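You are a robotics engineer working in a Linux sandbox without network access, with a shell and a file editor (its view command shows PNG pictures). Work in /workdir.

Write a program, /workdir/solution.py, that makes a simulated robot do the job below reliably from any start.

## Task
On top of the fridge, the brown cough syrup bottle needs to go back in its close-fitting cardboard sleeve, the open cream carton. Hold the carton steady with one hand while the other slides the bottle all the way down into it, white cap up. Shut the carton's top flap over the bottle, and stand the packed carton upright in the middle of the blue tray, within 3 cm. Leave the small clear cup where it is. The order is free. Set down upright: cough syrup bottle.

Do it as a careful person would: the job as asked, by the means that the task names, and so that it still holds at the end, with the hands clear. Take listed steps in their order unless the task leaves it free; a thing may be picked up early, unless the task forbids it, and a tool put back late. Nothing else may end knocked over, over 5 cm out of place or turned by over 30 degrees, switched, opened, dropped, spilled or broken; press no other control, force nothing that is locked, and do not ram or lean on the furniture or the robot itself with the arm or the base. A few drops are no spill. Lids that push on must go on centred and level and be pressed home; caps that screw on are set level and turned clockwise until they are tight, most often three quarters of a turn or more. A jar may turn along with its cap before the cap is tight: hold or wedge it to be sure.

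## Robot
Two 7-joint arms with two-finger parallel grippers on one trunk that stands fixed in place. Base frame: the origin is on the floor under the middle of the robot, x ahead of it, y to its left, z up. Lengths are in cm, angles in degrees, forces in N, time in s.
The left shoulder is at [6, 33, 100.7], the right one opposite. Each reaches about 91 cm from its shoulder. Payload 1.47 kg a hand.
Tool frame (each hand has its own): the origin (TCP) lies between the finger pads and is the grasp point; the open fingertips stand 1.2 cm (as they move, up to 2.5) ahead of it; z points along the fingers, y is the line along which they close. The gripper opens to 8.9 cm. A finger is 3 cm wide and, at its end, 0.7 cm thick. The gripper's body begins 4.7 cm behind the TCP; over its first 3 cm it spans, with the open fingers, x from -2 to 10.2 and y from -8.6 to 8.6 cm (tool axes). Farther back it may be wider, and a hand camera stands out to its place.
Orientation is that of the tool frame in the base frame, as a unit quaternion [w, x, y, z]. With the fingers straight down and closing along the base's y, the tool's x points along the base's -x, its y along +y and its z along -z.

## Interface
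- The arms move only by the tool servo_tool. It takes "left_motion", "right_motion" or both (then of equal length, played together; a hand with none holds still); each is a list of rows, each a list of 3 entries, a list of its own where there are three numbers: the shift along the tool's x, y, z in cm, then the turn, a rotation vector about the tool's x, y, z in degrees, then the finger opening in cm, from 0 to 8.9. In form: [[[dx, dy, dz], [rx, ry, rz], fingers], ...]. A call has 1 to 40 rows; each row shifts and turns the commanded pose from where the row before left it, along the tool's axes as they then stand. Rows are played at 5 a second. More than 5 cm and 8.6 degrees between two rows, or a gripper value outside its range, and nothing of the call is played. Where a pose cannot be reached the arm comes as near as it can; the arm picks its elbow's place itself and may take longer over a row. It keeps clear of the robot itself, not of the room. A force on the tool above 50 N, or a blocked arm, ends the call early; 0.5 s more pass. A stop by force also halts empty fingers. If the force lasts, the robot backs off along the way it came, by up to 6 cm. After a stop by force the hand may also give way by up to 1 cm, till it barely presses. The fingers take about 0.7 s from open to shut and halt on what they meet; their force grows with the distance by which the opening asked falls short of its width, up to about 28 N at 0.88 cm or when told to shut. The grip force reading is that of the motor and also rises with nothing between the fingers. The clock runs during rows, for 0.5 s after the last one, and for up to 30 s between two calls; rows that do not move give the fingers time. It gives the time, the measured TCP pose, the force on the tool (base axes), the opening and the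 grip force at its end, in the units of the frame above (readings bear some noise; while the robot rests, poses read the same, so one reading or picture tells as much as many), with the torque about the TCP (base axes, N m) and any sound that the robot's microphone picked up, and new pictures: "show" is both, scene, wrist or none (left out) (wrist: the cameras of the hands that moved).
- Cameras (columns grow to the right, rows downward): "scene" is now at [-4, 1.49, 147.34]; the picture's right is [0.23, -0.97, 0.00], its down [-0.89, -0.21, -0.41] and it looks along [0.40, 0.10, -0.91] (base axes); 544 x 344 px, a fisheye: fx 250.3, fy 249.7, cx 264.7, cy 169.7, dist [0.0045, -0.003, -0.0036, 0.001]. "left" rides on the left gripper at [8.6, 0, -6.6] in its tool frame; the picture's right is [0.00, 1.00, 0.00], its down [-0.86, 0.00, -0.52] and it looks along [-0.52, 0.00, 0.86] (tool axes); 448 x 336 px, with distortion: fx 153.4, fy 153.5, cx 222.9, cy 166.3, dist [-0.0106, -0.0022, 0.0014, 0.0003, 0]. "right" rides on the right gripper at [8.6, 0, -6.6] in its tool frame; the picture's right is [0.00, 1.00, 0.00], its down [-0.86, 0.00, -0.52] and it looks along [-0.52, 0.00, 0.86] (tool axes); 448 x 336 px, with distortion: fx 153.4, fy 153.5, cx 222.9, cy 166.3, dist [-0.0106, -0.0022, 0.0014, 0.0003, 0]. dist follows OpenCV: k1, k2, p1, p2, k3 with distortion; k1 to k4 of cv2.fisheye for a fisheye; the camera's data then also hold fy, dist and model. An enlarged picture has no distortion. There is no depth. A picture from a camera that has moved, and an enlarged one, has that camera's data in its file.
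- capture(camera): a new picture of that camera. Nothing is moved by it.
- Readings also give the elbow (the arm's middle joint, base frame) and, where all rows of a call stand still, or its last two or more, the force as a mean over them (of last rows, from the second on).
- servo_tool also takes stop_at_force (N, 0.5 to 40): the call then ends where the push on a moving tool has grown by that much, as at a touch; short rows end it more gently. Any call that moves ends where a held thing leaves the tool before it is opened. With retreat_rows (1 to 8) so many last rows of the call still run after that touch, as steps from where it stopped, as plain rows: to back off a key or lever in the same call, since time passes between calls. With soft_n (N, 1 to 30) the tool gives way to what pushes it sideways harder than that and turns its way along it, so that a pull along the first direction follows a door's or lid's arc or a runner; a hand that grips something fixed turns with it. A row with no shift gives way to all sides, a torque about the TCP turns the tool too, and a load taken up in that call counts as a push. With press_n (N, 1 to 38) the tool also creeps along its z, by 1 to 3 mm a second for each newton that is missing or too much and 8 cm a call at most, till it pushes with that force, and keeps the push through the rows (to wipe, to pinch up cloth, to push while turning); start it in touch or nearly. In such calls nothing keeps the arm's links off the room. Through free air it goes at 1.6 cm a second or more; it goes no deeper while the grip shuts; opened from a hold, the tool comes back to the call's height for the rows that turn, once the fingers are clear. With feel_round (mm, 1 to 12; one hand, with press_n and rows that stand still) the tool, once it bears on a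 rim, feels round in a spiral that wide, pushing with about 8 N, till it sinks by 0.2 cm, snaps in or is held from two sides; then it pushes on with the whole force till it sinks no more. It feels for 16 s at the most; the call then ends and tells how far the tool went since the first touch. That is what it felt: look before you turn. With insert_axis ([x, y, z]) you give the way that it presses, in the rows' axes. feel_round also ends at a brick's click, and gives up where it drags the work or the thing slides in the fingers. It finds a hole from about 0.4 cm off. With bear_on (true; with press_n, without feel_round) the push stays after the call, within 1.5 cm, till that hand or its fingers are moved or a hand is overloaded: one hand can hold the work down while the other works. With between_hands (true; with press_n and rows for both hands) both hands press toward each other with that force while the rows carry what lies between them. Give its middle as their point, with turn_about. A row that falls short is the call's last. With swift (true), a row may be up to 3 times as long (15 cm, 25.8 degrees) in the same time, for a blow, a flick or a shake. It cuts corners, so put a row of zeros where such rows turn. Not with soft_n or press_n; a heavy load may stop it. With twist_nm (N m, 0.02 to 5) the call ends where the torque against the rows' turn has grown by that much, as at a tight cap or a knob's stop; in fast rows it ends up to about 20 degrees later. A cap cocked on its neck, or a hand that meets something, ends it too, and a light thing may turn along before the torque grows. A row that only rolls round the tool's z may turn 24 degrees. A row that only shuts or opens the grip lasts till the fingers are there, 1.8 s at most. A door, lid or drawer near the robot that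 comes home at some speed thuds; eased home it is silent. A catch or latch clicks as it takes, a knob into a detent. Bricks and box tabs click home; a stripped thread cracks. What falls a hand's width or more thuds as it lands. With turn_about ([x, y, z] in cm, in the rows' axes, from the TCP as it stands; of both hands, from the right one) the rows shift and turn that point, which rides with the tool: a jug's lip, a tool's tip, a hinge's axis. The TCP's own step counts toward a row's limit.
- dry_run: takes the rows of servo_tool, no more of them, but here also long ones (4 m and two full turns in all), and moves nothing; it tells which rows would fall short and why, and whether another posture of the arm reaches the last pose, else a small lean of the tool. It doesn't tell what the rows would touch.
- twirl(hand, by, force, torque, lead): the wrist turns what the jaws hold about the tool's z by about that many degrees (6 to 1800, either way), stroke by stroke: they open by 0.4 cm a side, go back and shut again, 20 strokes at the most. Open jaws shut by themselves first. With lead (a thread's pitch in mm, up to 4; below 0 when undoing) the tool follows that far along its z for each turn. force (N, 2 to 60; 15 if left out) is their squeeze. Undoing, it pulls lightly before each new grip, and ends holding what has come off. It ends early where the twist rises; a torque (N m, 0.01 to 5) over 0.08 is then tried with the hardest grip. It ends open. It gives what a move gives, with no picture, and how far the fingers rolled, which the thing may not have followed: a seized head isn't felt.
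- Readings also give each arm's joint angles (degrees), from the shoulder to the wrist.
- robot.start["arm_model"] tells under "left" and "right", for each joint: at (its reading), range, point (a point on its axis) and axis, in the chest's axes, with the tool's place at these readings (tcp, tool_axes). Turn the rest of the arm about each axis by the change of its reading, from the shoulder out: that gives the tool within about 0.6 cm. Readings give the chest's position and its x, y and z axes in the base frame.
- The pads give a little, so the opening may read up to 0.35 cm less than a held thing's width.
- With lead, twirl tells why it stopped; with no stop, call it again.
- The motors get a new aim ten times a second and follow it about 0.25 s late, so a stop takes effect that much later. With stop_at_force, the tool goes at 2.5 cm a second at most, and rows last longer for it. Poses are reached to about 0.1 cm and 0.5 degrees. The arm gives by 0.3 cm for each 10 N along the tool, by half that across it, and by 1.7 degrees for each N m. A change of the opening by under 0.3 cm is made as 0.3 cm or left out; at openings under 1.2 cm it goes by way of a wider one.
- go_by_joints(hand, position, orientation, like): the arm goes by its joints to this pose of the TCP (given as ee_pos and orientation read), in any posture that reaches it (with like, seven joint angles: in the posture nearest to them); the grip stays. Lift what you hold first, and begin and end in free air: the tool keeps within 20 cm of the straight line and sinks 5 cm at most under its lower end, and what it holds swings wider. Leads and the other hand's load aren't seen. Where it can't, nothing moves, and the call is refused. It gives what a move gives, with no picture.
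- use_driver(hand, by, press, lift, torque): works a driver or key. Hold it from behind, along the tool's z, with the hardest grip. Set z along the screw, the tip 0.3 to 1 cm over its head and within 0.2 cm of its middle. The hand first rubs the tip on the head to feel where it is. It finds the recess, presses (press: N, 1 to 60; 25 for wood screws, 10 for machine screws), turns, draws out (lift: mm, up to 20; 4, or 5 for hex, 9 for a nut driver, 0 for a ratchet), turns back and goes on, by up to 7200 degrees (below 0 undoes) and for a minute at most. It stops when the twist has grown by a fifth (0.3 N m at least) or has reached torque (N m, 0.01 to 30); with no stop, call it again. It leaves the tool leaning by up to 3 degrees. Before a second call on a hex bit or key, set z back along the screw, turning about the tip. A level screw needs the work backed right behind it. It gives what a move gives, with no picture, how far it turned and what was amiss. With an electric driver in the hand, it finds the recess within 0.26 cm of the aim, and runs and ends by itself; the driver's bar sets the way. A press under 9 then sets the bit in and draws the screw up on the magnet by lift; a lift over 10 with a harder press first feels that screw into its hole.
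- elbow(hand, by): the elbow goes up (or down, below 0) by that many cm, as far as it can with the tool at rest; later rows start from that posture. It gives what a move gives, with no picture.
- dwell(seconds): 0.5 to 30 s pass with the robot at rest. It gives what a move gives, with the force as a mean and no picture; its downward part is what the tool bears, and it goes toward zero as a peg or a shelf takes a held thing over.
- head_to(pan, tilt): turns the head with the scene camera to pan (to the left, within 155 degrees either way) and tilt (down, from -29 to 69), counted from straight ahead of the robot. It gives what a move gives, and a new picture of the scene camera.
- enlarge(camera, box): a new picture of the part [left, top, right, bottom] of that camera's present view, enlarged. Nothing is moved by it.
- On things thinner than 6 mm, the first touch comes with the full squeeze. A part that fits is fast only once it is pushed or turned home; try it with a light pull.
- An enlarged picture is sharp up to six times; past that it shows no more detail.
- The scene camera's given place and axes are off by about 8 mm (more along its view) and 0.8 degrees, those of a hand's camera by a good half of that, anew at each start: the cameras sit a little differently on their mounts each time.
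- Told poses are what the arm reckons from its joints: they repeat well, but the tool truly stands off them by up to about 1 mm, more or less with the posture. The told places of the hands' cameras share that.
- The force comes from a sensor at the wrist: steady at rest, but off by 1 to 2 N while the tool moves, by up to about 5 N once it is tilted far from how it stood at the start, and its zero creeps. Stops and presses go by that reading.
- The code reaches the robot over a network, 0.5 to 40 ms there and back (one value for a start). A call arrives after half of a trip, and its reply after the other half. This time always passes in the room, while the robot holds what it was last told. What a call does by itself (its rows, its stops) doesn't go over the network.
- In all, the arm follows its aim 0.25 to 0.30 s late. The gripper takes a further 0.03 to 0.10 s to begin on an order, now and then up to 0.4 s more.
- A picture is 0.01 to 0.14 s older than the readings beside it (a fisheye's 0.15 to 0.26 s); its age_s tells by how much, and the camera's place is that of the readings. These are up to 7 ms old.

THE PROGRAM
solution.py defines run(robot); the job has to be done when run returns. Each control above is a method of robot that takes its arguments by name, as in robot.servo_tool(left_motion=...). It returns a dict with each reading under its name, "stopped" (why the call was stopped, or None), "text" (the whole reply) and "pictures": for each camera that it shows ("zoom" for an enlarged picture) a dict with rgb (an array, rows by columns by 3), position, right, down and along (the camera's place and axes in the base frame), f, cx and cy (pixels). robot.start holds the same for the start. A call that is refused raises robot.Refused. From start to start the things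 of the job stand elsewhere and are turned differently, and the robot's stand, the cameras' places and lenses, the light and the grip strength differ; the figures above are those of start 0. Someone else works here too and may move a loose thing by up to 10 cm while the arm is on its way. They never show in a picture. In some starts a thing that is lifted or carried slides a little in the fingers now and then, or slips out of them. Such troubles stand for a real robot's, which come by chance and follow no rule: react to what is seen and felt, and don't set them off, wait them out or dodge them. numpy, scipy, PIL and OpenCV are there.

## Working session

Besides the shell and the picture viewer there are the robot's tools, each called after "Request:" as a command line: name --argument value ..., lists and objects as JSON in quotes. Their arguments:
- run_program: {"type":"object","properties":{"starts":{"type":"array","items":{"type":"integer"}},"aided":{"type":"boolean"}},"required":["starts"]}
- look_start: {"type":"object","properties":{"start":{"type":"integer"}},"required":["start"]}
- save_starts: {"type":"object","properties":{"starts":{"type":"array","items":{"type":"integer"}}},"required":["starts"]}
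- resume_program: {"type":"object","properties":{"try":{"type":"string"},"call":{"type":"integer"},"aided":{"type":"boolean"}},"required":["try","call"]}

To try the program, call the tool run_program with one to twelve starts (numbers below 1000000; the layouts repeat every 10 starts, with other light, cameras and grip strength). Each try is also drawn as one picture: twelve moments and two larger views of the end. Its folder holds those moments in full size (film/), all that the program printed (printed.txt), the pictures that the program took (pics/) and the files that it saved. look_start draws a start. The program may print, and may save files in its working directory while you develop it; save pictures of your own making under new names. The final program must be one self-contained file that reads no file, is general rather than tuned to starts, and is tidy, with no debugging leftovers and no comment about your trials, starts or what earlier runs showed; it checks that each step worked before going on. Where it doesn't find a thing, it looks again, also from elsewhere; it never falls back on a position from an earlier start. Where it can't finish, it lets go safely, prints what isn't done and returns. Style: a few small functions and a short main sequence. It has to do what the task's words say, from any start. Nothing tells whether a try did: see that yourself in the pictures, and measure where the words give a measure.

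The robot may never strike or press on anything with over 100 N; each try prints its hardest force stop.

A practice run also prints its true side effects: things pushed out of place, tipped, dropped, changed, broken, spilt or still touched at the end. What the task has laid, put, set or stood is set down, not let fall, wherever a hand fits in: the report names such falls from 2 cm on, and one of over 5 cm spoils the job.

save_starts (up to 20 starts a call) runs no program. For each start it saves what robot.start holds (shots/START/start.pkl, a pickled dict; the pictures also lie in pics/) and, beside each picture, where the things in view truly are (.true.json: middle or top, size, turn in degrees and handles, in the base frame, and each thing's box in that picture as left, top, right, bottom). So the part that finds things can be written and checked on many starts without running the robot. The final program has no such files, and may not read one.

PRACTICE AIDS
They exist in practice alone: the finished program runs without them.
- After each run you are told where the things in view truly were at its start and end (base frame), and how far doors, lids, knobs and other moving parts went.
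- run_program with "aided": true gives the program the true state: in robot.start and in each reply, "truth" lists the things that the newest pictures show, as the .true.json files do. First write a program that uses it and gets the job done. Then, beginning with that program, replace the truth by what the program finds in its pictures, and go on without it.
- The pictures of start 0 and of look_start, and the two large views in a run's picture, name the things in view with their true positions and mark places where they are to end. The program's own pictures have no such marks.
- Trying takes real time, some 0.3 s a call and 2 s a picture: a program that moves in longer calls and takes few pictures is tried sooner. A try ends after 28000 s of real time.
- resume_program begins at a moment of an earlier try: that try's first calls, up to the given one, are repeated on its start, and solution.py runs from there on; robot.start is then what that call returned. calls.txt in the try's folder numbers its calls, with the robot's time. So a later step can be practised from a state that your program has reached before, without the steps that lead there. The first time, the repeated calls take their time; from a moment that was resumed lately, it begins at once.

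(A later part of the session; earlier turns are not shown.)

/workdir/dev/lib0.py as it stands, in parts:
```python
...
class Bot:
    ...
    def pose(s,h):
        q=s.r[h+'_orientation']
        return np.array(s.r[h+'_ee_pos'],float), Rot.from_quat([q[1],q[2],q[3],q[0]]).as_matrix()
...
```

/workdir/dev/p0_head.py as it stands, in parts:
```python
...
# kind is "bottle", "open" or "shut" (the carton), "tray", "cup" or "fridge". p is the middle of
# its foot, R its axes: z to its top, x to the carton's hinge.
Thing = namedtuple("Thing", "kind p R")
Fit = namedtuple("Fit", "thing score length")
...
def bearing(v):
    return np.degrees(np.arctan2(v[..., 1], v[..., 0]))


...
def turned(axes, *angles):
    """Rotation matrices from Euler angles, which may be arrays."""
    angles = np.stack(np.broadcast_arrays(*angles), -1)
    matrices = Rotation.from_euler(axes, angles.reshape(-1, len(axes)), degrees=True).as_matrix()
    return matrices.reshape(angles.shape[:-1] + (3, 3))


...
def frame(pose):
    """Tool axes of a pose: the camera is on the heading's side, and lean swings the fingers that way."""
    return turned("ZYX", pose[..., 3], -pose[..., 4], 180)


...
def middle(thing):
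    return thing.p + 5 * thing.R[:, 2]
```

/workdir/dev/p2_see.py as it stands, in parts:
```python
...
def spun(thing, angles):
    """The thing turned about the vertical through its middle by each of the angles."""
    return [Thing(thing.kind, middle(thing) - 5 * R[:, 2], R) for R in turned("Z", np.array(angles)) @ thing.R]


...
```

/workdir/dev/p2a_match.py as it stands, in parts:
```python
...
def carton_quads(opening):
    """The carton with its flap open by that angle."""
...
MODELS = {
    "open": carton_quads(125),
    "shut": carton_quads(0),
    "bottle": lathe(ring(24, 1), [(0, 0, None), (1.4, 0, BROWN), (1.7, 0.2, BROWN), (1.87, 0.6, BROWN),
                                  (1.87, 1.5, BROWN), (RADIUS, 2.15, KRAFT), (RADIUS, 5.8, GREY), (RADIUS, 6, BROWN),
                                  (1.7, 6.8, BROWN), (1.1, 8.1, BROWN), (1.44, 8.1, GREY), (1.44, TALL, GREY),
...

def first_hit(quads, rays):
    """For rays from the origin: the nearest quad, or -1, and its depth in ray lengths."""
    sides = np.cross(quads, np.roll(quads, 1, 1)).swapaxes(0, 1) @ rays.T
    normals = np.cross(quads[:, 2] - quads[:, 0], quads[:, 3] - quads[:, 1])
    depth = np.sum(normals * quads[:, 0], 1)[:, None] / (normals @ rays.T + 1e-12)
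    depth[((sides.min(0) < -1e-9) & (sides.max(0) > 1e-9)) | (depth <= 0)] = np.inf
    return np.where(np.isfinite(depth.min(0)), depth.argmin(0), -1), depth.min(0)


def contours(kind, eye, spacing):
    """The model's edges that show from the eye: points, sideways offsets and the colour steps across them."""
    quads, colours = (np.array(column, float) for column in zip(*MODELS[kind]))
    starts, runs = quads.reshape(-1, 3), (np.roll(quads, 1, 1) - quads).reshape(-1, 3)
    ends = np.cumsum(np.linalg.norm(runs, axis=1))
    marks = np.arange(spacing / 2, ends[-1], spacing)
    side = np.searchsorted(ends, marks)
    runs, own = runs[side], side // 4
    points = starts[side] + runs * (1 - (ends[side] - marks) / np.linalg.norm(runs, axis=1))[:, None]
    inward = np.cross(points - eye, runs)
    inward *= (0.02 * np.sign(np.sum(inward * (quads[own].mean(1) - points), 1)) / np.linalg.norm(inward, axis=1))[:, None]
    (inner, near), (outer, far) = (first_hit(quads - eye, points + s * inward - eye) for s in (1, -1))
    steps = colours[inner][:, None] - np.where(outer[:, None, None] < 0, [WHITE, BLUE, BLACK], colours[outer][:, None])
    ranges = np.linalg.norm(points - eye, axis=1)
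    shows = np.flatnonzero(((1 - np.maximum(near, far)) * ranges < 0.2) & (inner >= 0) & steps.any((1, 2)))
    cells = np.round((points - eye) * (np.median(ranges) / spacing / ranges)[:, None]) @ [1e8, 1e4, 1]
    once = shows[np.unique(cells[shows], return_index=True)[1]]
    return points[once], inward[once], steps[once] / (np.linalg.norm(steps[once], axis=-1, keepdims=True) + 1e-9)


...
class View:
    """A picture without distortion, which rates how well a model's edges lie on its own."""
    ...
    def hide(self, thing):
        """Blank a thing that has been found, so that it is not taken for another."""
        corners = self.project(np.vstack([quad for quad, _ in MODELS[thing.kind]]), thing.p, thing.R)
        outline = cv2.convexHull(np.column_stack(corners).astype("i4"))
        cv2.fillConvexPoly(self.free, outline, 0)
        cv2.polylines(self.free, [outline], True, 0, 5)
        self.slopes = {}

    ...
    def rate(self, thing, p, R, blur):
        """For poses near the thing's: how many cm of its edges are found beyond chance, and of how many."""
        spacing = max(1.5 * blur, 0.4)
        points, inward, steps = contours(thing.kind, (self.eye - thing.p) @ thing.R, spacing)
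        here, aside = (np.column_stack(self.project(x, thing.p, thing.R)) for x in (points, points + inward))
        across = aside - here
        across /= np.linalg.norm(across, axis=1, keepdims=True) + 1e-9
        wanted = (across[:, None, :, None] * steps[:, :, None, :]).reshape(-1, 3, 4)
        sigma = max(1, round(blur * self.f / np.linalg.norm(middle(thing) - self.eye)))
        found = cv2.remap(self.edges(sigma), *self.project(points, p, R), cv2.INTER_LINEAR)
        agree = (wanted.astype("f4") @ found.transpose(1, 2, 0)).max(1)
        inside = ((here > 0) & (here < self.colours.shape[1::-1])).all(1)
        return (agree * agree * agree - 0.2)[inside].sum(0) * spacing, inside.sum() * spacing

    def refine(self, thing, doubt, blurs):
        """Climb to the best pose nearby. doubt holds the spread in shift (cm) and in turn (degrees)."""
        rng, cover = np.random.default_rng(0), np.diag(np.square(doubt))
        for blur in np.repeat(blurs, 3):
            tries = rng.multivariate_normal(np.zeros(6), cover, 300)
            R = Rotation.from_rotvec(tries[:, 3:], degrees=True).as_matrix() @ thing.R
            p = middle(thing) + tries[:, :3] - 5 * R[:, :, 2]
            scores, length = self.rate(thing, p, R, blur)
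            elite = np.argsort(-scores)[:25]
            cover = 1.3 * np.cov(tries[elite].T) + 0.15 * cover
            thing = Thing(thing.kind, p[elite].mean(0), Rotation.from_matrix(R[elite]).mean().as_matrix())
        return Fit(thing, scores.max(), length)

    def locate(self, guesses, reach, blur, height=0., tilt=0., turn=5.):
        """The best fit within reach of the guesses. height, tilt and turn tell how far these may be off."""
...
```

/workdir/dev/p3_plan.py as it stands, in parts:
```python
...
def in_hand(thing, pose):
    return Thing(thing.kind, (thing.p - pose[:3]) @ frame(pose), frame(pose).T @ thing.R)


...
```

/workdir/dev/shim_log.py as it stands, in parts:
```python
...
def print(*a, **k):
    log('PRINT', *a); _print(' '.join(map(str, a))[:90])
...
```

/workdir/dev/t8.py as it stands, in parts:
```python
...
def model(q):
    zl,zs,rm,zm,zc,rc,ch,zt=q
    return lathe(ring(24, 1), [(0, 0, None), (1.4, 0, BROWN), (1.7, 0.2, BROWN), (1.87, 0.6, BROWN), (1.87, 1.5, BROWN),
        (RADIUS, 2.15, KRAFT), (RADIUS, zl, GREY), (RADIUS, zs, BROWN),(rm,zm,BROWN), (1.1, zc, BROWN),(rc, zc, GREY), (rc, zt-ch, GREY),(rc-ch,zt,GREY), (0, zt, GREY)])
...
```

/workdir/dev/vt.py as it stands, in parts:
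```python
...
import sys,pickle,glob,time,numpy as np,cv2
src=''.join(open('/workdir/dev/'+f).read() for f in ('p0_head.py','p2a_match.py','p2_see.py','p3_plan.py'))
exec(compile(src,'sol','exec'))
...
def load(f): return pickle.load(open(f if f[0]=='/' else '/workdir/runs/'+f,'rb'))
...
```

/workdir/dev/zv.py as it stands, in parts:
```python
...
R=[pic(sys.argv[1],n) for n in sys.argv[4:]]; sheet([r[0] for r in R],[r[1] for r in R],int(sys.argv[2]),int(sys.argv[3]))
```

```bash
cd /workdir/dev; cut -c1-210 ../runs/012_start24/log.txt | sed -n '20,95p'
```

```text
SCENE fridge(73.5,1.8,0) open(61.6,-22.7,-177) bottle(50.0,-0.6,-6) tray(83.8,9.4,14) cup(62.6,22.0,-1) {'scene': array([-1.17, -0.9 ,  0.  ]), 'left': array([-0.22,  0.19,  0.09])}
PLAN bottle ('left', array([ 50.  ,  -0.59,  91.  , -35.75,   0.  ]), array([ 52.86,  20.73,  91.  , -14.66,   0.  ]), 'lift', 5.0, 'bend', 0) 2.3s
#17 31s approach<move l [ 49.95  -0.55 106.83] h-36 l-0.1 F[0.3, 0.0, -0.3] w7.6 g0.1 j[16, 17, 26, 81, -8, 84, 7]  
   z19 inspect bottle(50.4,-0.3,-10) 5.6 
#20 36s feel<approach l [50.44 -0.23 99.07] h-36 l-0.1 F[0.3, 0.1, -0.3] w7.6 g0.0 j[15, 17, 25, 93, -8, 72, 6]  
   z22 inspect bottle(50.4,-0.3,-22) 8.2 
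#23 39s feel<approach l [50.45 -0.32 95.48] h-36 l-0.0 F[-0.2, 0.1, 0.2] w7.6 g0.0 j[15, 18, 25, 97, -8, 66, 7]  
   z25 inspect bottle(50.5,-0.3,-32) 8.8 
#26 42s feel<approach l [50.56 -0.3  91.  ] h-36 l0.1 F[-0.4, -0.3, -0.2] w7.6 g0.1 j[15, 21, 24, 102, -10, 60, 7]  
#27 44s grip<close_on l [50.55 -0.3  90.99] h-36 l0.1 F[-0.3, -0.1, -0.2] w3.72 g27.8 j[15, 21, 24, 102, -10, 60, 7]  
#28 46s move<<module> l [50.48 -0.34 96.02] h-36 l0.4 F[-0.2, -0.1, -1.8] w3.72 g28.3 j[15, 18, 25, 97, -8, 66, 6]  
#29 49s move<<module> l [52.84 20.81 95.99] h-14 l-0.1 F[-0.1, -0.2, -1.6] w3.72 g27.5 j[1, 3, 14, 114, -1, 63, 1]  
#30 50s move<<module> l [52.86 20.71 95.96] h-15 l-0.3 F[-0.1, -0.1, -1.4] w3.72 g27.9 j[1, 4, 14, 114, -1, 63, 1]  
#31 53s feel<set_down l [52.97 20.75 90.98] h-14 l0.0 F[0.2, -0.3, -0.8] w3.72 g27.9 j[1, 7, 14, 119, -2, 55, 1] TOUCH 
#32 55s grip<let_go l [52.87 20.75 90.98] h-14 l0.0 F[0.1, -0.1, 0.0] w7.6 g0.0 j[1, 6, 14, 119, -2, 55, 1]  
#33 56s let_go<park l [52.9  20.65 97.98] h-14 l-0.0 F[0.0, 0.0, 0.0] w7.6 g0.1 j[1, 3, 14, 112, -1, 66, 1]  
#34 60s park<clear_hands l [ 35.13  42.16 116.99] h-14 l0.0 F[0.0, -0.1, 0.0] w7.6 g0.1 j[-8, -29, -6, 110, -3, 99, -28]  
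#35 61s grip<park l [ 35.16  42.13 116.97] h-14 l-0.1 F[-0.4, -0.1, 0.2] w7.6 g0.1 j[-8, -29, -6, 110, -3, 99, -28]  
#36 62s park<clear_hands l [ 35.01  41.99 116.99] h0 l0.0 F[-0.3, 0.1, 0.2] w7.6 g0.1 j[-9, -30, -6, 111, -3, 99, -14]  
   z38 survey fridge(73.4,1.8,0) 107.0 
   z38 find open(61.6,-22.7,-177) 17.5 
   z38 find bottle(52.3,20.7,-1) 11.7 
   z38 find tray(83.8,9.4,14) 29.5 
   z38 find cup(62.6,22.0,-0) 5.3 
SCENE fridge(73.4,1.8,0) open(61.6,-22.7,-177) bottle(52.3,20.7,-1) tray(83.8,9.4,14) cup(62.6,22.0,-0) {'scene': array([-1.17, -0.9 ,  0.  ]), 'left': array([-0.28,  0.14,  0.26])}
PLAN carton ('right', array([ 61.61, -22.69,  94.6 ,   2.67,   0.  ]), array([  52.94,    1.71,   94.6 , -128.51,    0.  ]), 'lift', 5.0, 'bend', 0) 4.3s
#40 68s approach<move r [ 61.55 -22.61 107.04] h3 l-0.1 F[0.1, -0.1, 0.3] w7.6 g0.2 j[3, 18, 10, 77, -3, 85, 10]  
   z42 inspect open(61.5,-21.9,-178) 12.4 
#43 71s feel<approach r [ 61.5  -21.95 102.56] h2 l0.0 F[-0.1, -0.1, 0.2] w7.6 g0.1 j[3, 18, 10, 85, -3, 78, 11]  
   z45 inspect open(61.5,-22.0,-179) 18.2 
#46 74s feel<approach r [ 61.49 -22.    99.07] h1 l-0.1 F[0.1, 0.2, 0.2] w7.6 g0.2 j[3, 18, 10, 90, -3, 72, 12]  
   z48 inspect open(61.5,-22.0,-179) 18.7 
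#49 77s feel<approach r [ 61.59 -21.93  94.59] h1 l0.0 F[0.0, -0.1, 0.2] w7.6 g0.0 j[3, 20, 9, 95, -3, 65, 12]  
#50 78s grip<close_on r [ 61.59 -21.93  94.62] h1 l0.0 F[0.1, -0.2, 1.0] w4.6 g12.2 j[3, 20, 9, 95, -3, 65, 12]  
#51 80s move<<module> r [ 61.58 -21.96  99.66] h1 l0.0 F[0.0, -0.3, 0.1] w4.6 g11.8 j[3, 18, 9, 89, -3, 73, 12]  
#52 83s move<<module> r [56.05 -7.03 99.47] h-81 l0.4 F[0.1, -0.3, 0.0] w4.12 g0.1 j[23, 18, 6, 90, -2, 73, 110] the held thing left the tool 
PRINT Looking again: stopped in row 12 (right hand): the held thing left the tool; the commanded pose is now the measured one
#53 84s let_go<park r [ 56.05  -6.99 106.45] h-81 l0.2 F[0.0, -0.3, -0.1] w4.12 g0.0 j[23, 18, 6, 78, -2, 84, 110]  
#54 88s park<clear_hands r [ 34.88 -41.96 117.01] h-81 l0.3 F[0.1, 0.2, -0.1] w4.12 g0.1 j[8, -32, -15, 111, -8, 100, 74]  
#55 89s grip<park r [ 34.89 -41.94 117.  ] h-81 l0.3 F[0.2, -0.2, -0.1] w7.6 g0.0 j[8, -32, -15, 111, -8, 100, 74]  
#56 92s park<clear_hands r [ 35.02 -41.95 116.98] h0 l0.1 F[0.0, -0.1, 0.1] w7.6 g0.1 j[-8, -30, -6, 111, -3, 99, -14]  
   z58 survey fridge(73.5,1.7,0) 107.8 
   z58 find open(57.2,-11.4,104) 14.8 
   z58 find open(65.7,24.8,-1 LYING) 5.8 
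   z58 find bottle(52.3,20.7,-2) 12.7 
   z58 find tray(83.8,9.4,14) 29.8 
   z58 find cup(62.6,22.0,-1) 5.3 
SCENE fridge(73.5,1.7,0) open(57.2,-11.4,104) bottle(52.3,20.7,-2) tray(83.8,9.4,14) cup(62.6,22.0,-1) {'scene': array([-1.17, -0.9 ,  0.  ]), 'left': array([-0.28,  0.14,  0.26]), 'right': array([ 0.  ,  0.15,
PLAN carton ('right', array([ 57.18, -11.37,  94.6 , 104.19,   0.  ]), array([52.96,  1.54, 94.6 , 36.34,  0.  ]), 'lift', 5.0, 'bend', 0) 7.2s
#60 100s approach<move r [ 57.25 -11.44 106.87] h104 l-0.2 F[0.1, -0.5, -0.2] w7.6 g0.1 j[15, 16, 9, 80, -3, 84, -80]  
   z62 inspect open(57.3,-10.8,104) 8.7 
#63 103s feel<approach r [ 57.23 -10.9  102.62] h103 l0.2 F[0.0, -0.4, 0.0] w7.6 g0.1 j[15, 16, 9, 87, -2, 77, -79]  
   z65 inspect open(57.2,-10.7,107) 8.6 
#66 106s feel<approach r [ 57.2  -10.69  99.05] h106 l-0.2 F[0.1, -0.5, -0.1] w7.6 g0.1 j[15, 17, 10, 92, -3, 72, -81]  
   z68 inspect open(57.2,-10.7,105) 10.2 
#69 109s feel<approach r [ 57.19 -10.7   94.64] h105 l-0.2 F[0.0, -0.3, 0.1] w7.6 g0.1 j[15, 18, 10, 98, -4, 65, -79]  
#70 110s grip<close_on r [ 57.2  -10.71  94.65] h105 l-0.2 F[0.1, -0.3, 0.3] w4.6 g14.4 j[15, 18, 10, 98, -4, 65, -79]  
#71 112s move<<module> r [ 57.21 -10.72  99.58] h105 l0.0 F[0.0, -0.4, -0.4] w4.6 g12.9 j[15, 17, 10, 91, -3, 73, -80]  
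#72 114s move<<module> r [54.38 -2.67 99.54] h58 l-0.0 F[0.2, -0.4, -0.2] w4.12 g0.1 j[26, 19, 8, 88, -3, 73, -24] the held thing left the tool 
PRINT Looking again: stopped in row 7 (right hand): the held thing left the tool; the commanded pose is now the measured one
#73 116s let_go<park r [ 54.37  -2.64 106.59] h58 l0.1 F[0.2, -0.5, -0.1] w4.12 g0.0 j[26, 19, 8, 76, -3, 85, -24]  
#74 119s park<clear_hands r [ 34.82 -41.96 117.03] h58 l-0.1 F[0.2, -0.2, -0.2] w4.12 g0.0 j[7, -31, -15, 110, -8, 100, -65]  
#75 121s grip<park r [ 34.83 -41.95 117.03] h58 l-0.1 F[0.0, -0.2, -0.1] w7.6 g0.1 j[7, -31, -15, 110, -8, 100, -65]  
#76 122s park<clear_hands r [ 35.   -41.98 117.  ] h-0 l0.2 F[0.2, -0.5, -0.3] w7.6 g0.0 j[-9, -30, -5, 111, -3, 99, -14]  
   z78 survey fridge(73.5,1.8,0) 107.6 
   z78 find open(55.4,-6.7,-101) 12.7 
   z78 find open(79.8,16.9,105 LYING) 6.6 
   z78 find bottle(52.3,20.7,-0) 13.1 
   z78 find tray(83.8,9.4,14) 29.8 
   z78 find cup(62.6,22.0,1) 5.4 
SCENE fridge(73.5,1.8,0) open(55.4,-6.7,-101) bottle(52.3,20.7,-0) tray(83.8,9.4,14) cup(62.6,22.0,1) {'scene': array([-1.17, -0.9 ,  0.  ]), 'left': array([-0.28,  0.14,  0.26]), 'right': array([ 0.01,  0.21, 
PLAN carton ('right', array([  55.38,   -6.7 ,   94.6 , -100.97,    0.  ]), array([52.97,  1.65, 94.6 , 36.43,  0.  ]), 'lift', 5.0, 'bend', 0) 8.3s
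#80 132s approach<move r [ 55.27  -6.54 107.01] h259 l0.1 F[0.2, -0.6, 0.1] w7.6 g0.1 j[3, 19, 32, 78, -10, 86, 136]  
   z82 inspect open(55.5,-6.2,-101) 9.9 
#83 136s feel<approach r [ 55.51  -6.25 102.57] h259 l-0.0 F[-0.2, -0.7, 0.0] w7.6 g0.1 j[3, 19, 31, 86, -10, 78, 136]  
   z85 inspect open(55.5,-6.3,-102) 8.7 
```

View /workdir/runs/012_start24/film.png

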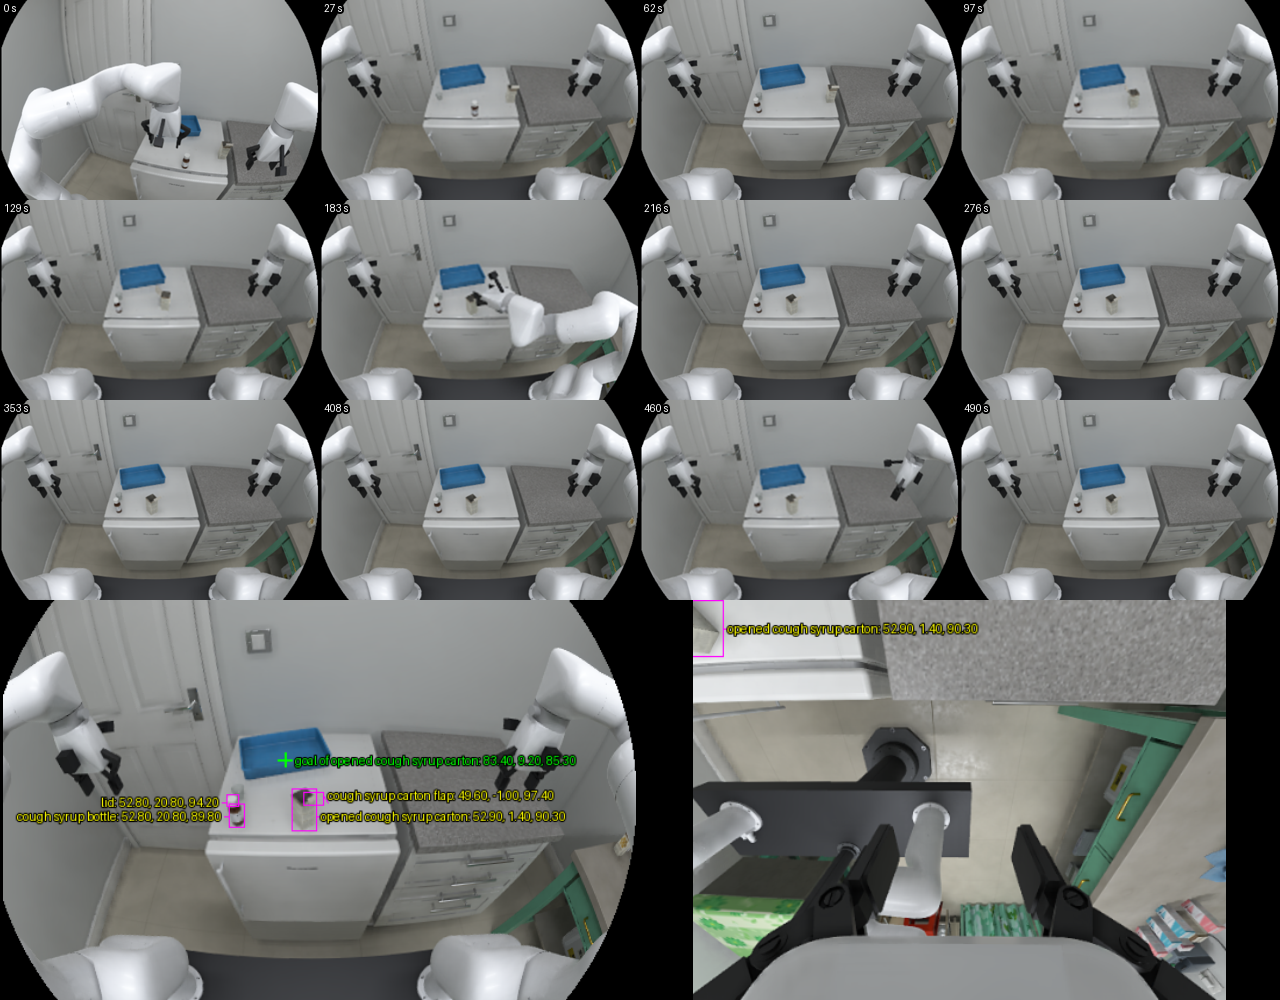

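```bash
cd /workdir/dev; cat zv.py; cut -c1-170 ../runs/012_start24/log.txt | sed -n '96,135p' | grep -v '^#'; python3 zv.py 012_start24 3 420 58 62 68 78 82 88
```

```text
from vt import *
# zv.py rundir cols width N...: zooms with their fits drawn
def pic(run,n):
    d=load(glob.glob(f'/workdir/runs/{run}/z{int(n):03d}_*.pkl')[0]); im=None; lab=str(n)
    s=2; im=cv2.resize(d['pic']['rgb'],None,fx=s,fy=s,interpolation=cv2.INTER_CUBIC)
    try:
        f=open(f'/workdir/runs/{run}/z{int(n):03d}.fits','rb')
        while 1:
            eye,t,sc,who=pickle.load(f)
            if who=='best': continue
            t=Thing(*t); v=View(d['pic'],eye-d['pic']['position']); lab+=f' {t.kind}{sc:.0f}'
            pts,_,_=contours(t.kind,(v.eye-t.p)@t.R,0.3 if t.kind not in('tray','fridge') else 1)
            for u in (np.column_stack(v.project(pts,t.p,t.R))+.5)*s-.5: cv2.circle(im,tuple(np.round(np.clip(u,-9e3,9e3)*8).astype(int).tolist()),9,(255,0,0),-1,cv2.LINE_AA,3)
    except (EOFError,FileNotFoundError): pass
    return im,lab
R=[pic(sys.argv[1],n) for n in sys.argv[4:]]; sheet([r[0] for r in R],[r[1] for r in R],int(sys.argv[2]),int(sys.argv[3]))
   z88 inspect open(55.5,-6.4,-102) 8.5 
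   z101 survey fridge(73.5,1.7,0) 106.6 
   z101 find open(52.5,1.1,-143) 9.7 
   z101 find open(79.8,16.8,104 LYING) 6.8 
   z101 find bottle(52.3,20.7,-8) 12.4 
   z101 find tray(83.8,9.4,14) 29.8 
   z101 find cup(62.6,22.0,-2) 4.9 
   z104 aligned bottle(52.7,20.7,-8) 8.0 
   z104 aligned tray(83.4,8.9,14) 25.9 
   z104 aligned cup(62.8,21.9,6) 6.6 
   z104 find open(52.7,1.2,36) 11.8 
   z104 find open(52.2,26.9,180 LYING) 10.0 
SCENE fridge(73.7,1.6,0) bottle(52.5,20.6,-8) tray(84.0,9.3,14) cup(62.8,21.9,-2) open(52.7,1.2,36) {'scene': array([-0.48, -0.49,  0.  ]), 'left': array([-0.23,  0.19,  
   z110 inspect open(52.5,1.2,36) 0.9 
PRINT Looking again: a thing is no longer where it was seen
   z115 survey fridge(73.6,1.7,0) 109.1 
   z115 find open(52.7,1.0,-143) 9.1 
   z115 find open(80.1,16.7,104 LYING) 7.5 
   z115 find bottle(52.5,20.6,-2) 12.8 
   z115 find tray(84.0,9.4,14) 30.2 
```

View /workdir/pics/m.png

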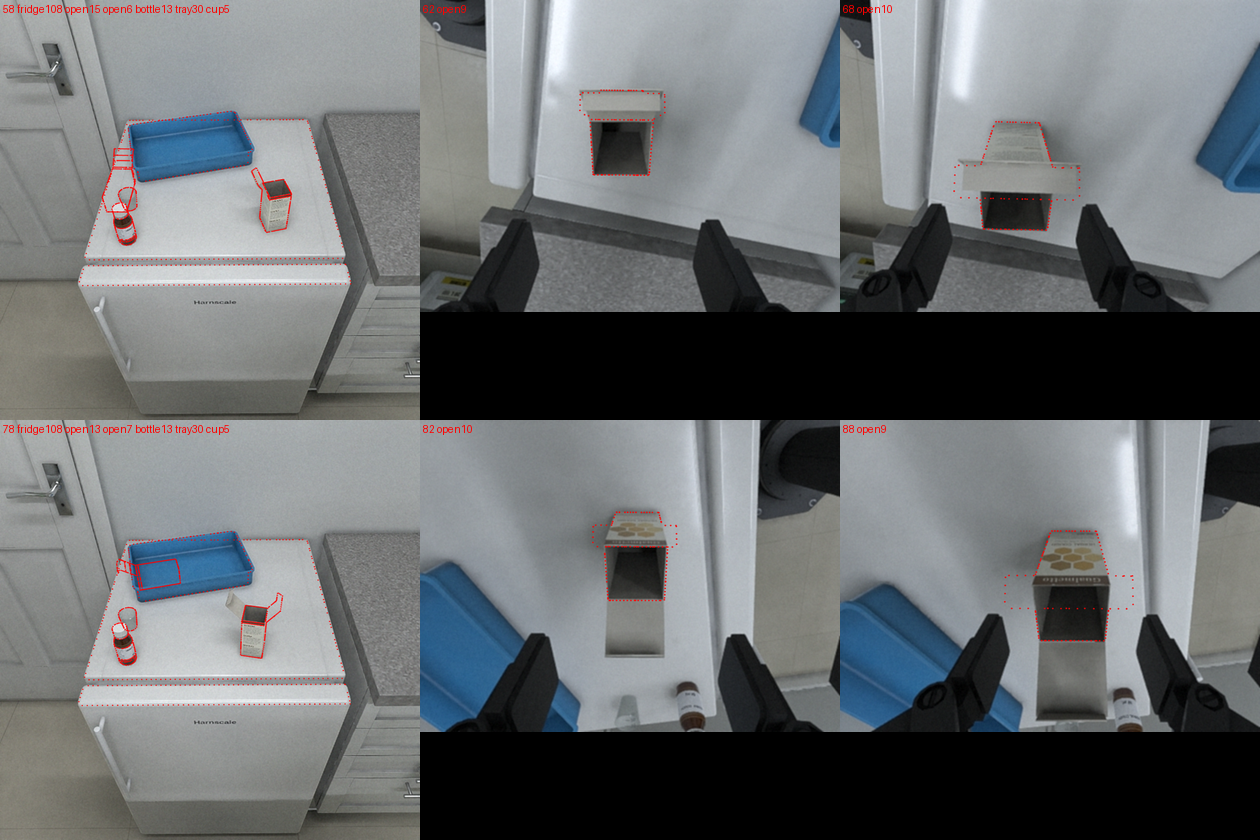

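```bash
cd /workdir/dev; for s in 26 25 33 35 29; do echo == $s; grep -B3 -A0 -m2 'PRINT Look' ../runs/012_start$s/log.txt | cut -c1-190; grep -A14 -m1 'PRINT Look' ../runs/012_start$s/log.txt | grep -E 'SCENE|find' | cut -c1-130; done; grep -m3 -n 'dry' ../runs/012_start29/log.txt
```

```text
== 26
#61 92s feel<approach l [47.88 25.43 96.31] h-20 l0.2 F[0.2, -0.1, 0.1] w7.59 g0.0 j[2, -8, 8, 126, 1, 61, -10]  
#62 94s grip<close_on l [47.88 25.43 96.32] h-20 l0.2 F[0.2, -0.1, 0.1] w2.84 g28.3 j[2, -8, 8, 126, 1, 61, -10]  
#63 96s slide_in<fill l [ 47.89  25.43 108.59] h-20 l0.2 F[0.4, -0.2, -0.2] w0.0 g22.3 j[2, -10, 7, 109, 1, 82, -11] the held thing left the tool {'heard': 'thud'}
PRINT Looking again: stopped in row 11 (left hand): the held thing left the tool; the commanded pose is now the measured one
--
PLAN bottle None 0.0s
PLAN bottle None 0.0s
PLAN bottle None 0.0s
PRINT Looking again: there is no way to take the bottle
   z73 find open(48.8,2.8,39) 21.5 
   z73 find bottle(80.4,27.9,28) -1.1 
   z73 find bottle(48.1,16.7,-113 LYING) 8.4 
   z73 find tray(72.3,-2.2,1) 27.9 
   z73 find cup(52.2,15.7,-7) 5.4 
== 25
#27 42s grip<close_on r [ 42.2  -16.59  94.56] h245 l0.1 F[0.1, -0.4, 0.2] w4.58 g12.4 j[-28, -19, 49, 133, 16, 61, 126]  
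#28 43s move<<module> r [ 42.17 -16.58  99.69] h245 l-0.0 F[0.0, -0.4, 0.0] w4.58 g12.0 j[-27, -22, 46, 127, 17, 70, 125]  
#29 45s move<<module> r [43.6  -7.31 99.58] h-63 l0.2 F[0.4, -0.6, -0.1] w4.09 g0.0 j[-19, -6, 52, 116, 5, 68, 93] the held thing left the tool 
PRINT Looking again: stopped in row 8 (right hand): the held thing left the tool; the commanded pose is now the measured one
   z35 find open(43.0,-10.9,-82) 17.3 
   z35 find bottle(61.5,20.5,-2) 12.7 
   z35 find tray(62.2,-8.9,168) 33.3 
   z35 find cup(52.5,21.8,-5) 8.5 
SCENE fridge(59.2,1.6,-1) open(43.0,-10.9,-82) bottle(61.5,20.5,-2) tray(62.2,-8.9,168) cup(52.5,21.8,-5) {'scene': array([-0.34, 
== 33
#101 160s feel<approach l [53.77 11.35 93.42] h-64 l35.0 F[0.2, -0.3, -0.5] w7.6 g0.0 j[27, 0, -8, 131, 49, 32, -84]  
#102 162s grip<close_on l [53.87 11.37 93.46] h-64 l35.0 F[0.1, -0.6, 0.3] w4.61 g11.9 j[27, 1, -8, 131, 49, 32, -84]  
#103 164s move<<module> l [ 53.84  11.41 104.48] h-63 l35.0 F[0.0, -0.5, -1.0] w4.1 g0.0 j[24, -8, -8, 123, 34, 45, -67] the held thing left the tool 
PRINT Looking again: stopped in row 11 (left hand): the held thing left the tool; the commanded pose is now the measured one
--
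#120 187s feel<approach l [55.38 10.7  93.32] h13 l35.1 F[-0.6, -0.3, -0.3] w7.6 g0.1 j[-32, 7, 63, 127, -57, 36, 87]  
#121 189s grip<close_on l [55.37 10.7  93.34] h13 l35.1 F[-0.6, -0.3, 0.1] w4.64 g13.2 j[-32, 7, 63, 127, -57, 36, 87]  
#122 191s move<<module> l [ 55.41  10.77 101.7 ] h13 l35.1 F[-0.7, -0.2, -0.4] w4.1 g0.0 j[-31, -8, 60, 124, -28, 37, 63] the held thing left the tool 
PRINT Looking again: stopped in row 8 (left hand): the held thing left the tool; the commanded pose is now the measured one
   z109 find shut(55.7,10.6,14) 24.2 
   z109 find tray(76.1,7.3,71) 34.8 
   z109 find cup(69.8,27.3,3) 9.1 
SCENE fridge(74.1,7.1,1) shut(55.7,10.6,14) tray(76.1,7.3,71) cup(69.8,27.3,3) {'scene': array([ 0.16, -0.5 ,  0.  ]), 'left': arr
== 35
#27 43s grip<close_on r [ 42.24 -16.64  94.65] h244 l0.4 F[0.1, -0.2, 0.4] w4.61 g16.3 j[-28, -19, 49, 133, 16, 61, 127]  
#28 45s move<<module> r [ 42.2  -16.68  99.57] h244 l-0.0 F[0.0, -0.3, 0.0] w4.61 g16.7 j[-27, -22, 45, 127, 17, 70, 126]  
#29 47s move<<module> r [44.03 -7.79 99.53] h-51 l0.1 F[0.3, -0.5, 0.2] w4.2 g0.2 j[-17, -5, 49, 116, 4, 68, 81] the held thing left the tool 
PRINT Looking again: stopped in row 10 (right hand): the held thing left the tool; the commanded pose is now the measured one
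   z35 find open(43.4,-10.1,-73) 18.0 
   z35 find bottle(61.0,21.2,-2) 12.8 
   z35 find tray(62.0,-7.9,-12) 32.2 
   z35 find cup(52.1,22.4,-1) 9.2 
SCENE fridge(59.3,2.4,-0) open(43.4,-10.1,-73) bottle(61.0,21.2,-2) tray(62.0,-7.9,-12) cup(52.1,22.4,-1) {'scene': array([-0.19, 
== 29
#128 208s grip<close_on r [56.92  8.71 92.36] h38 l50.1 F[0.4, -0.3, 0.7] w4.77 g13.7 j[31, 25, 1, 104, -112, -5, 108]  
#129 211s move<<module> r [ 56.9    8.72 103.4 ] h38 l49.9 F[0.6, -0.4, -1.0] w4.71 g12.8 j[76, 33, -60, 86, -118, -36, 135]  
#130 214s move<<module> r [ 72.     1.53 103.6 ] h28 l50.3 F[0.5, -0.4, -0.8] w4.71 g12.8 j[37, 63, -68, 26, -106, -57, 161]  {'right hand out of reach, approached as far as the arm can': 'r
PRINT Looking again: the right hand fell short
   z139 find shut(57.6,8.5,38) 20.3 
   z139 find tray(82.4,-3.2,4) 28.4 
   z139 find cup(66.9,21.7,-3) 8.6 
SCENE fridge(74.8,1.6,0) shut(57.6,8.5,38) tray(82.4,-3.2,4) cup(66.9,21.7,-3) {'scene': array([1.46, 0.96, 0.  ]), 'left': array(
```

View /workdir/runs/012_start26/film.png

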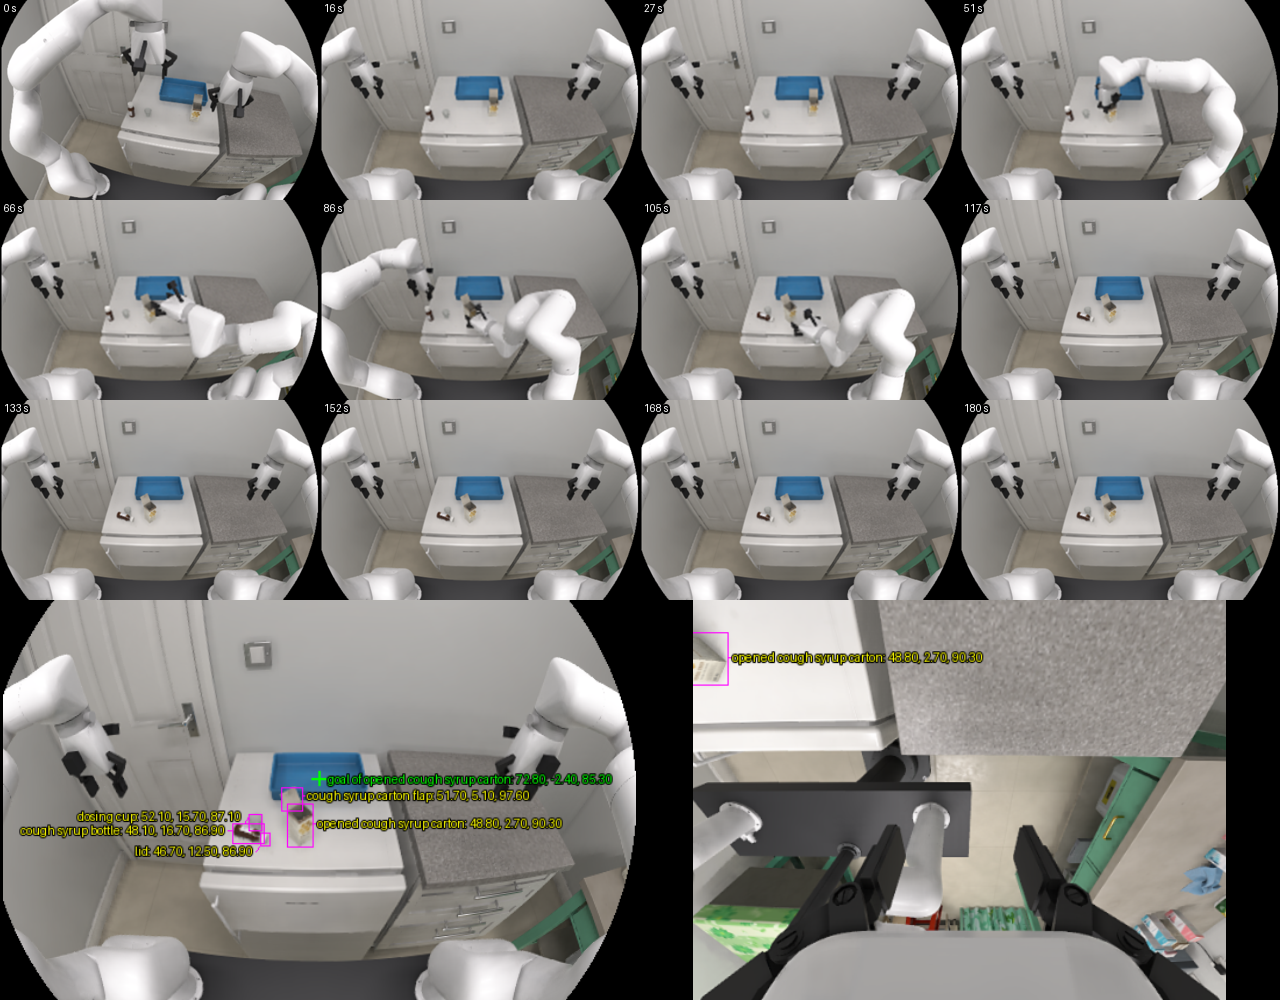

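```bash
cd /workdir/dev; cp -r /workdir/dev /workdir/dev_bak012; python3 - <<'E'
import re
def sub(f,pairs):
    s=open(f).read()
    for a,b in pairs:
        assert a in s,(f,a)
        s=s.replace(a,b)
    open(f,'w').write(s)
sub('p0_head.py',[('''# its foot, R its axes: z to its top, x to the carton's hinge.
Thing = namedtuple("Thing", "kind p R")''','''# its foot, R its axes: z to its top, x to the carton's hinge. flap is the open flap's angle.
Thing = namedtuple("Thing", "kind p R flap", defaults=[125])''')])
sub('p2a_match.py',[('''    "open": carton_quads(125),
''',''),
('''def first_hit(''','''def model(thing):
    return carton_quads(thing.flap) if thing.kind == "open" else MODELS[thing.kind]


def first_hit('''),
('def contours(kind, eye, spacing):','def contours(thing, eye, spacing):'),
('zip(*MODELS[kind])','zip(*model(thing))'),
('for quad, _ in MODELS[thing.kind]]','for quad, _ in model(thing)]'),
('contours(thing.kind, (self.eye','contours(thing, (self.eye'),
('thing = Thing(thing.kind, p[elite].mean(0), Rotation.from_matrix(R[elite]).mean().as_matrix())','thing = thing._replace(p=p[elite].mean(0), R=Rotation.from_matrix(R[elite]).mean().as_matrix())'),
])
sub('p2_see.py',[('Thing(thing.kind, middle(thing) - 5 * R[:, 2], R) for R','thing._replace(p=middle(thing) - 5 * R[:, 2], R=R) for R')])
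sub('p3_plan.py',[('return Thing(thing.kind, (thing.p - pose[:3]) @ frame(pose), frame(pose).T @ thing.R)','return thing._replace(p=(thing.p - pose[:3]) @ frame(pose), R=frame(pose).T @ thing.R)')])
sub('vt.py',[('contours(t.kind,','contours(t,')]); sub('zv.py',[('contours(t.kind,','contours(t,')])
E
cat > t16.py <<'E'
from vt import *
def fits(run,n):
    out=[]; f=open(f'/workdir/runs/{run}/z{n:03d}.fits','rb')
    try:
        while 1: out.append(pickle.load(f))
    except EOFError: return out
for n in (38,58,78,101,104,115,62,65,68,82,88):
    d=load(glob.glob(f'/workdir/runs/012_start24/z{n:03d}_*.pkl')[0]); eye,t,sc,who=[x for x in fits('012_start24',n) if x[1][0]=='open'][0]
    v=View(d['pic'],eye-d['pic']['position']); t=Thing(*t); t0=time.time()
    print(n,who,round(bearing(t.R[:,0])))
    for a in (0,90,180,270):
        print('   ',a,np.array([v.locate([t._replace(R=t.R@turned('Z',a),flap=f)],1,.4 if who=='find' else .3).score for f in (90,108,118,125,130,135,140,150,165)]).round(1))
print(time.time()-t0)
E
python3 t16.py
```

```text
38 find -177
    0 [ 3.   4.7 13.  17.2  9.1  9.7  8.1  6.5  8.1]
    90 [4.5 5.8 4.4 5.2 5.7 6.  5.2 7.4 4.7]
    180 [2.8 2.6 4.1 2.5 3.5 5.2 4.7 5.6 7.5]
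    270 [ 5.   9.2 11.4 10.5 10.3 10.4  8.9 10.8 10.2]
58 find 104
    0 [ 7.   9.3 13.3 14.2 16.9 14.1 14.  13.6 12.9]
    90 [4.4 3.8 5.1 6.8 7.9 9.7 8.4 8.7 8.3]
    180 [7.1 6.7 6.3 7.  7.2 6.1 7.3 6.9 7. ]
    270 [0.8 1.3 2.2 0.3 1.1 0.1 1.2 2.2 1.6]
78 find -101
    0 [10.6 12.9 12.7 12.7 12.9 12.6 11.9 12.2 12.1]
    90 [3.  2.3 3.7 2.4 2.7 4.2 1.7 5.3 3.5]
    180 [ 9.8 10.3 10.8 10.6 13.5 15.7 14.1 12.5  9.5]
    270 [ 6.6  4.1  6.2  6.1 10.2 10.4  8.7  9.1  8.8]
101 find -143
    0 [ 3.7  5.6  5.8  7.4 10.6 15.5 11.7 11.8 11.9]
    90 [2.  2.2 1.6 2.4 2.5 1.4 1.9 2.4 1.9]
    180 [3.5 4.4 5.  5.9 4.8 5.3 4.8 4.9 3.7]
    270 [2.7 5.6 7.2 7.7 8.5 9.2 7.1 8.3 6.7]
104 find 36
    0 [ 9.4 12.5 12.4 11.2 11.3 11.6 12.7 11.5 10.8]
    90 [ 3.   4.7  8.1  8.6  9.   7.9  9.3 11.1 11.5]
    180 [ 7.3 10.1  9.7 10.2 11.7 10.5 11.4 11.   8.6]
    270 [3.  3.2 2.2 3.  2.7 1.6 3.1 3.1 2.6]
115 find -143
    0 [ 3.9  7.   6.9  9.4 11.  15.3 13.8 11.4 12.4]
    90 [2.8 2.2 1.6 0.9 2.6 1.4 1.4 2.2 1.7]
    180 [3.9 4.7 5.4 5.8 3.5 6.2 3.9 5.7 5.6]
    270 [2.8 7.2 6.1 7.1 7.9 8.1 8.3 8.  7.5]
62 inspect 104
    0 [0.  2.  6.7 8.6 8.9 7.5 7.2 6.8 6.7]
    90 [2.5 4.4 3.1 3.2 4.2 4.3 4.  5.1 4.5]
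    180 [-0.3 -1.   0.5  1.   1.   0.3  0.5  0.7  0.5]
    270 [2.9 3.1 4.2 3.8 2.9 3.7 2.8 1.4 1.5]
65 inspect 107
    0 [-1.6 -0.8  6.5  8.4 10.  10.3  8.5  7.9  7.3]
    90 [4.7 3.8 6.5 4.5 4.6 4.2 4.2 5.1 4.5]
    180 [-1.   1.2  0.2  0.6  0.6  0.7  1.6  0.2  0.6]
    270 [4.1 4.  3.9 4.3 4.2 3.9 4.6 4.5 5.3]
68 inspect 105
    0 [-0.   0.5  3.5 10.2 11.4  6.4  5.3  7.9  7.7]
    90 [1.2 2.  1.6 6.9 1.8 0.7 1.6 0.6 1. ]
    180 [2.8 1.8 3.2 3.4 3.  3.3 2.6 2.4 4. ]
    270 [1.8 0.2 1.  1.  2.1 2.  1.3 0.5 2.3]
82 inspect -101
    0 [4.5 9.3 7.7 9.7 9.  8.7 7.5 7.1 7.3]
    90 [6.6 8.2 8.1 7.8 7.4 8.1 8.1 7.8 8.2]
    180 [11.9 14.4 13.8 13.9 14.3 15.2 15.1 14.5 12.6]
    270 [ 7.   9.6 11.1 10.1  9.3  9.1 10.   9.1  8.6]
88 inspect -102
    0 [-0.9  0.5  4.   8.5  8.6 10.8 10.1  8.7  9. ]
    90 [10.  10.5 10.6  9.8 10.1 10.9  8.6  8.3 10.4]
    180 [20.4 18.8 18.3 18.9 20.2 19.6 20.6 19.9 21. ]
    270 [9.  9.6 7.6 9.6 8.7 9.5 7.8 8.1 7.5]
1.2782700061798096
```

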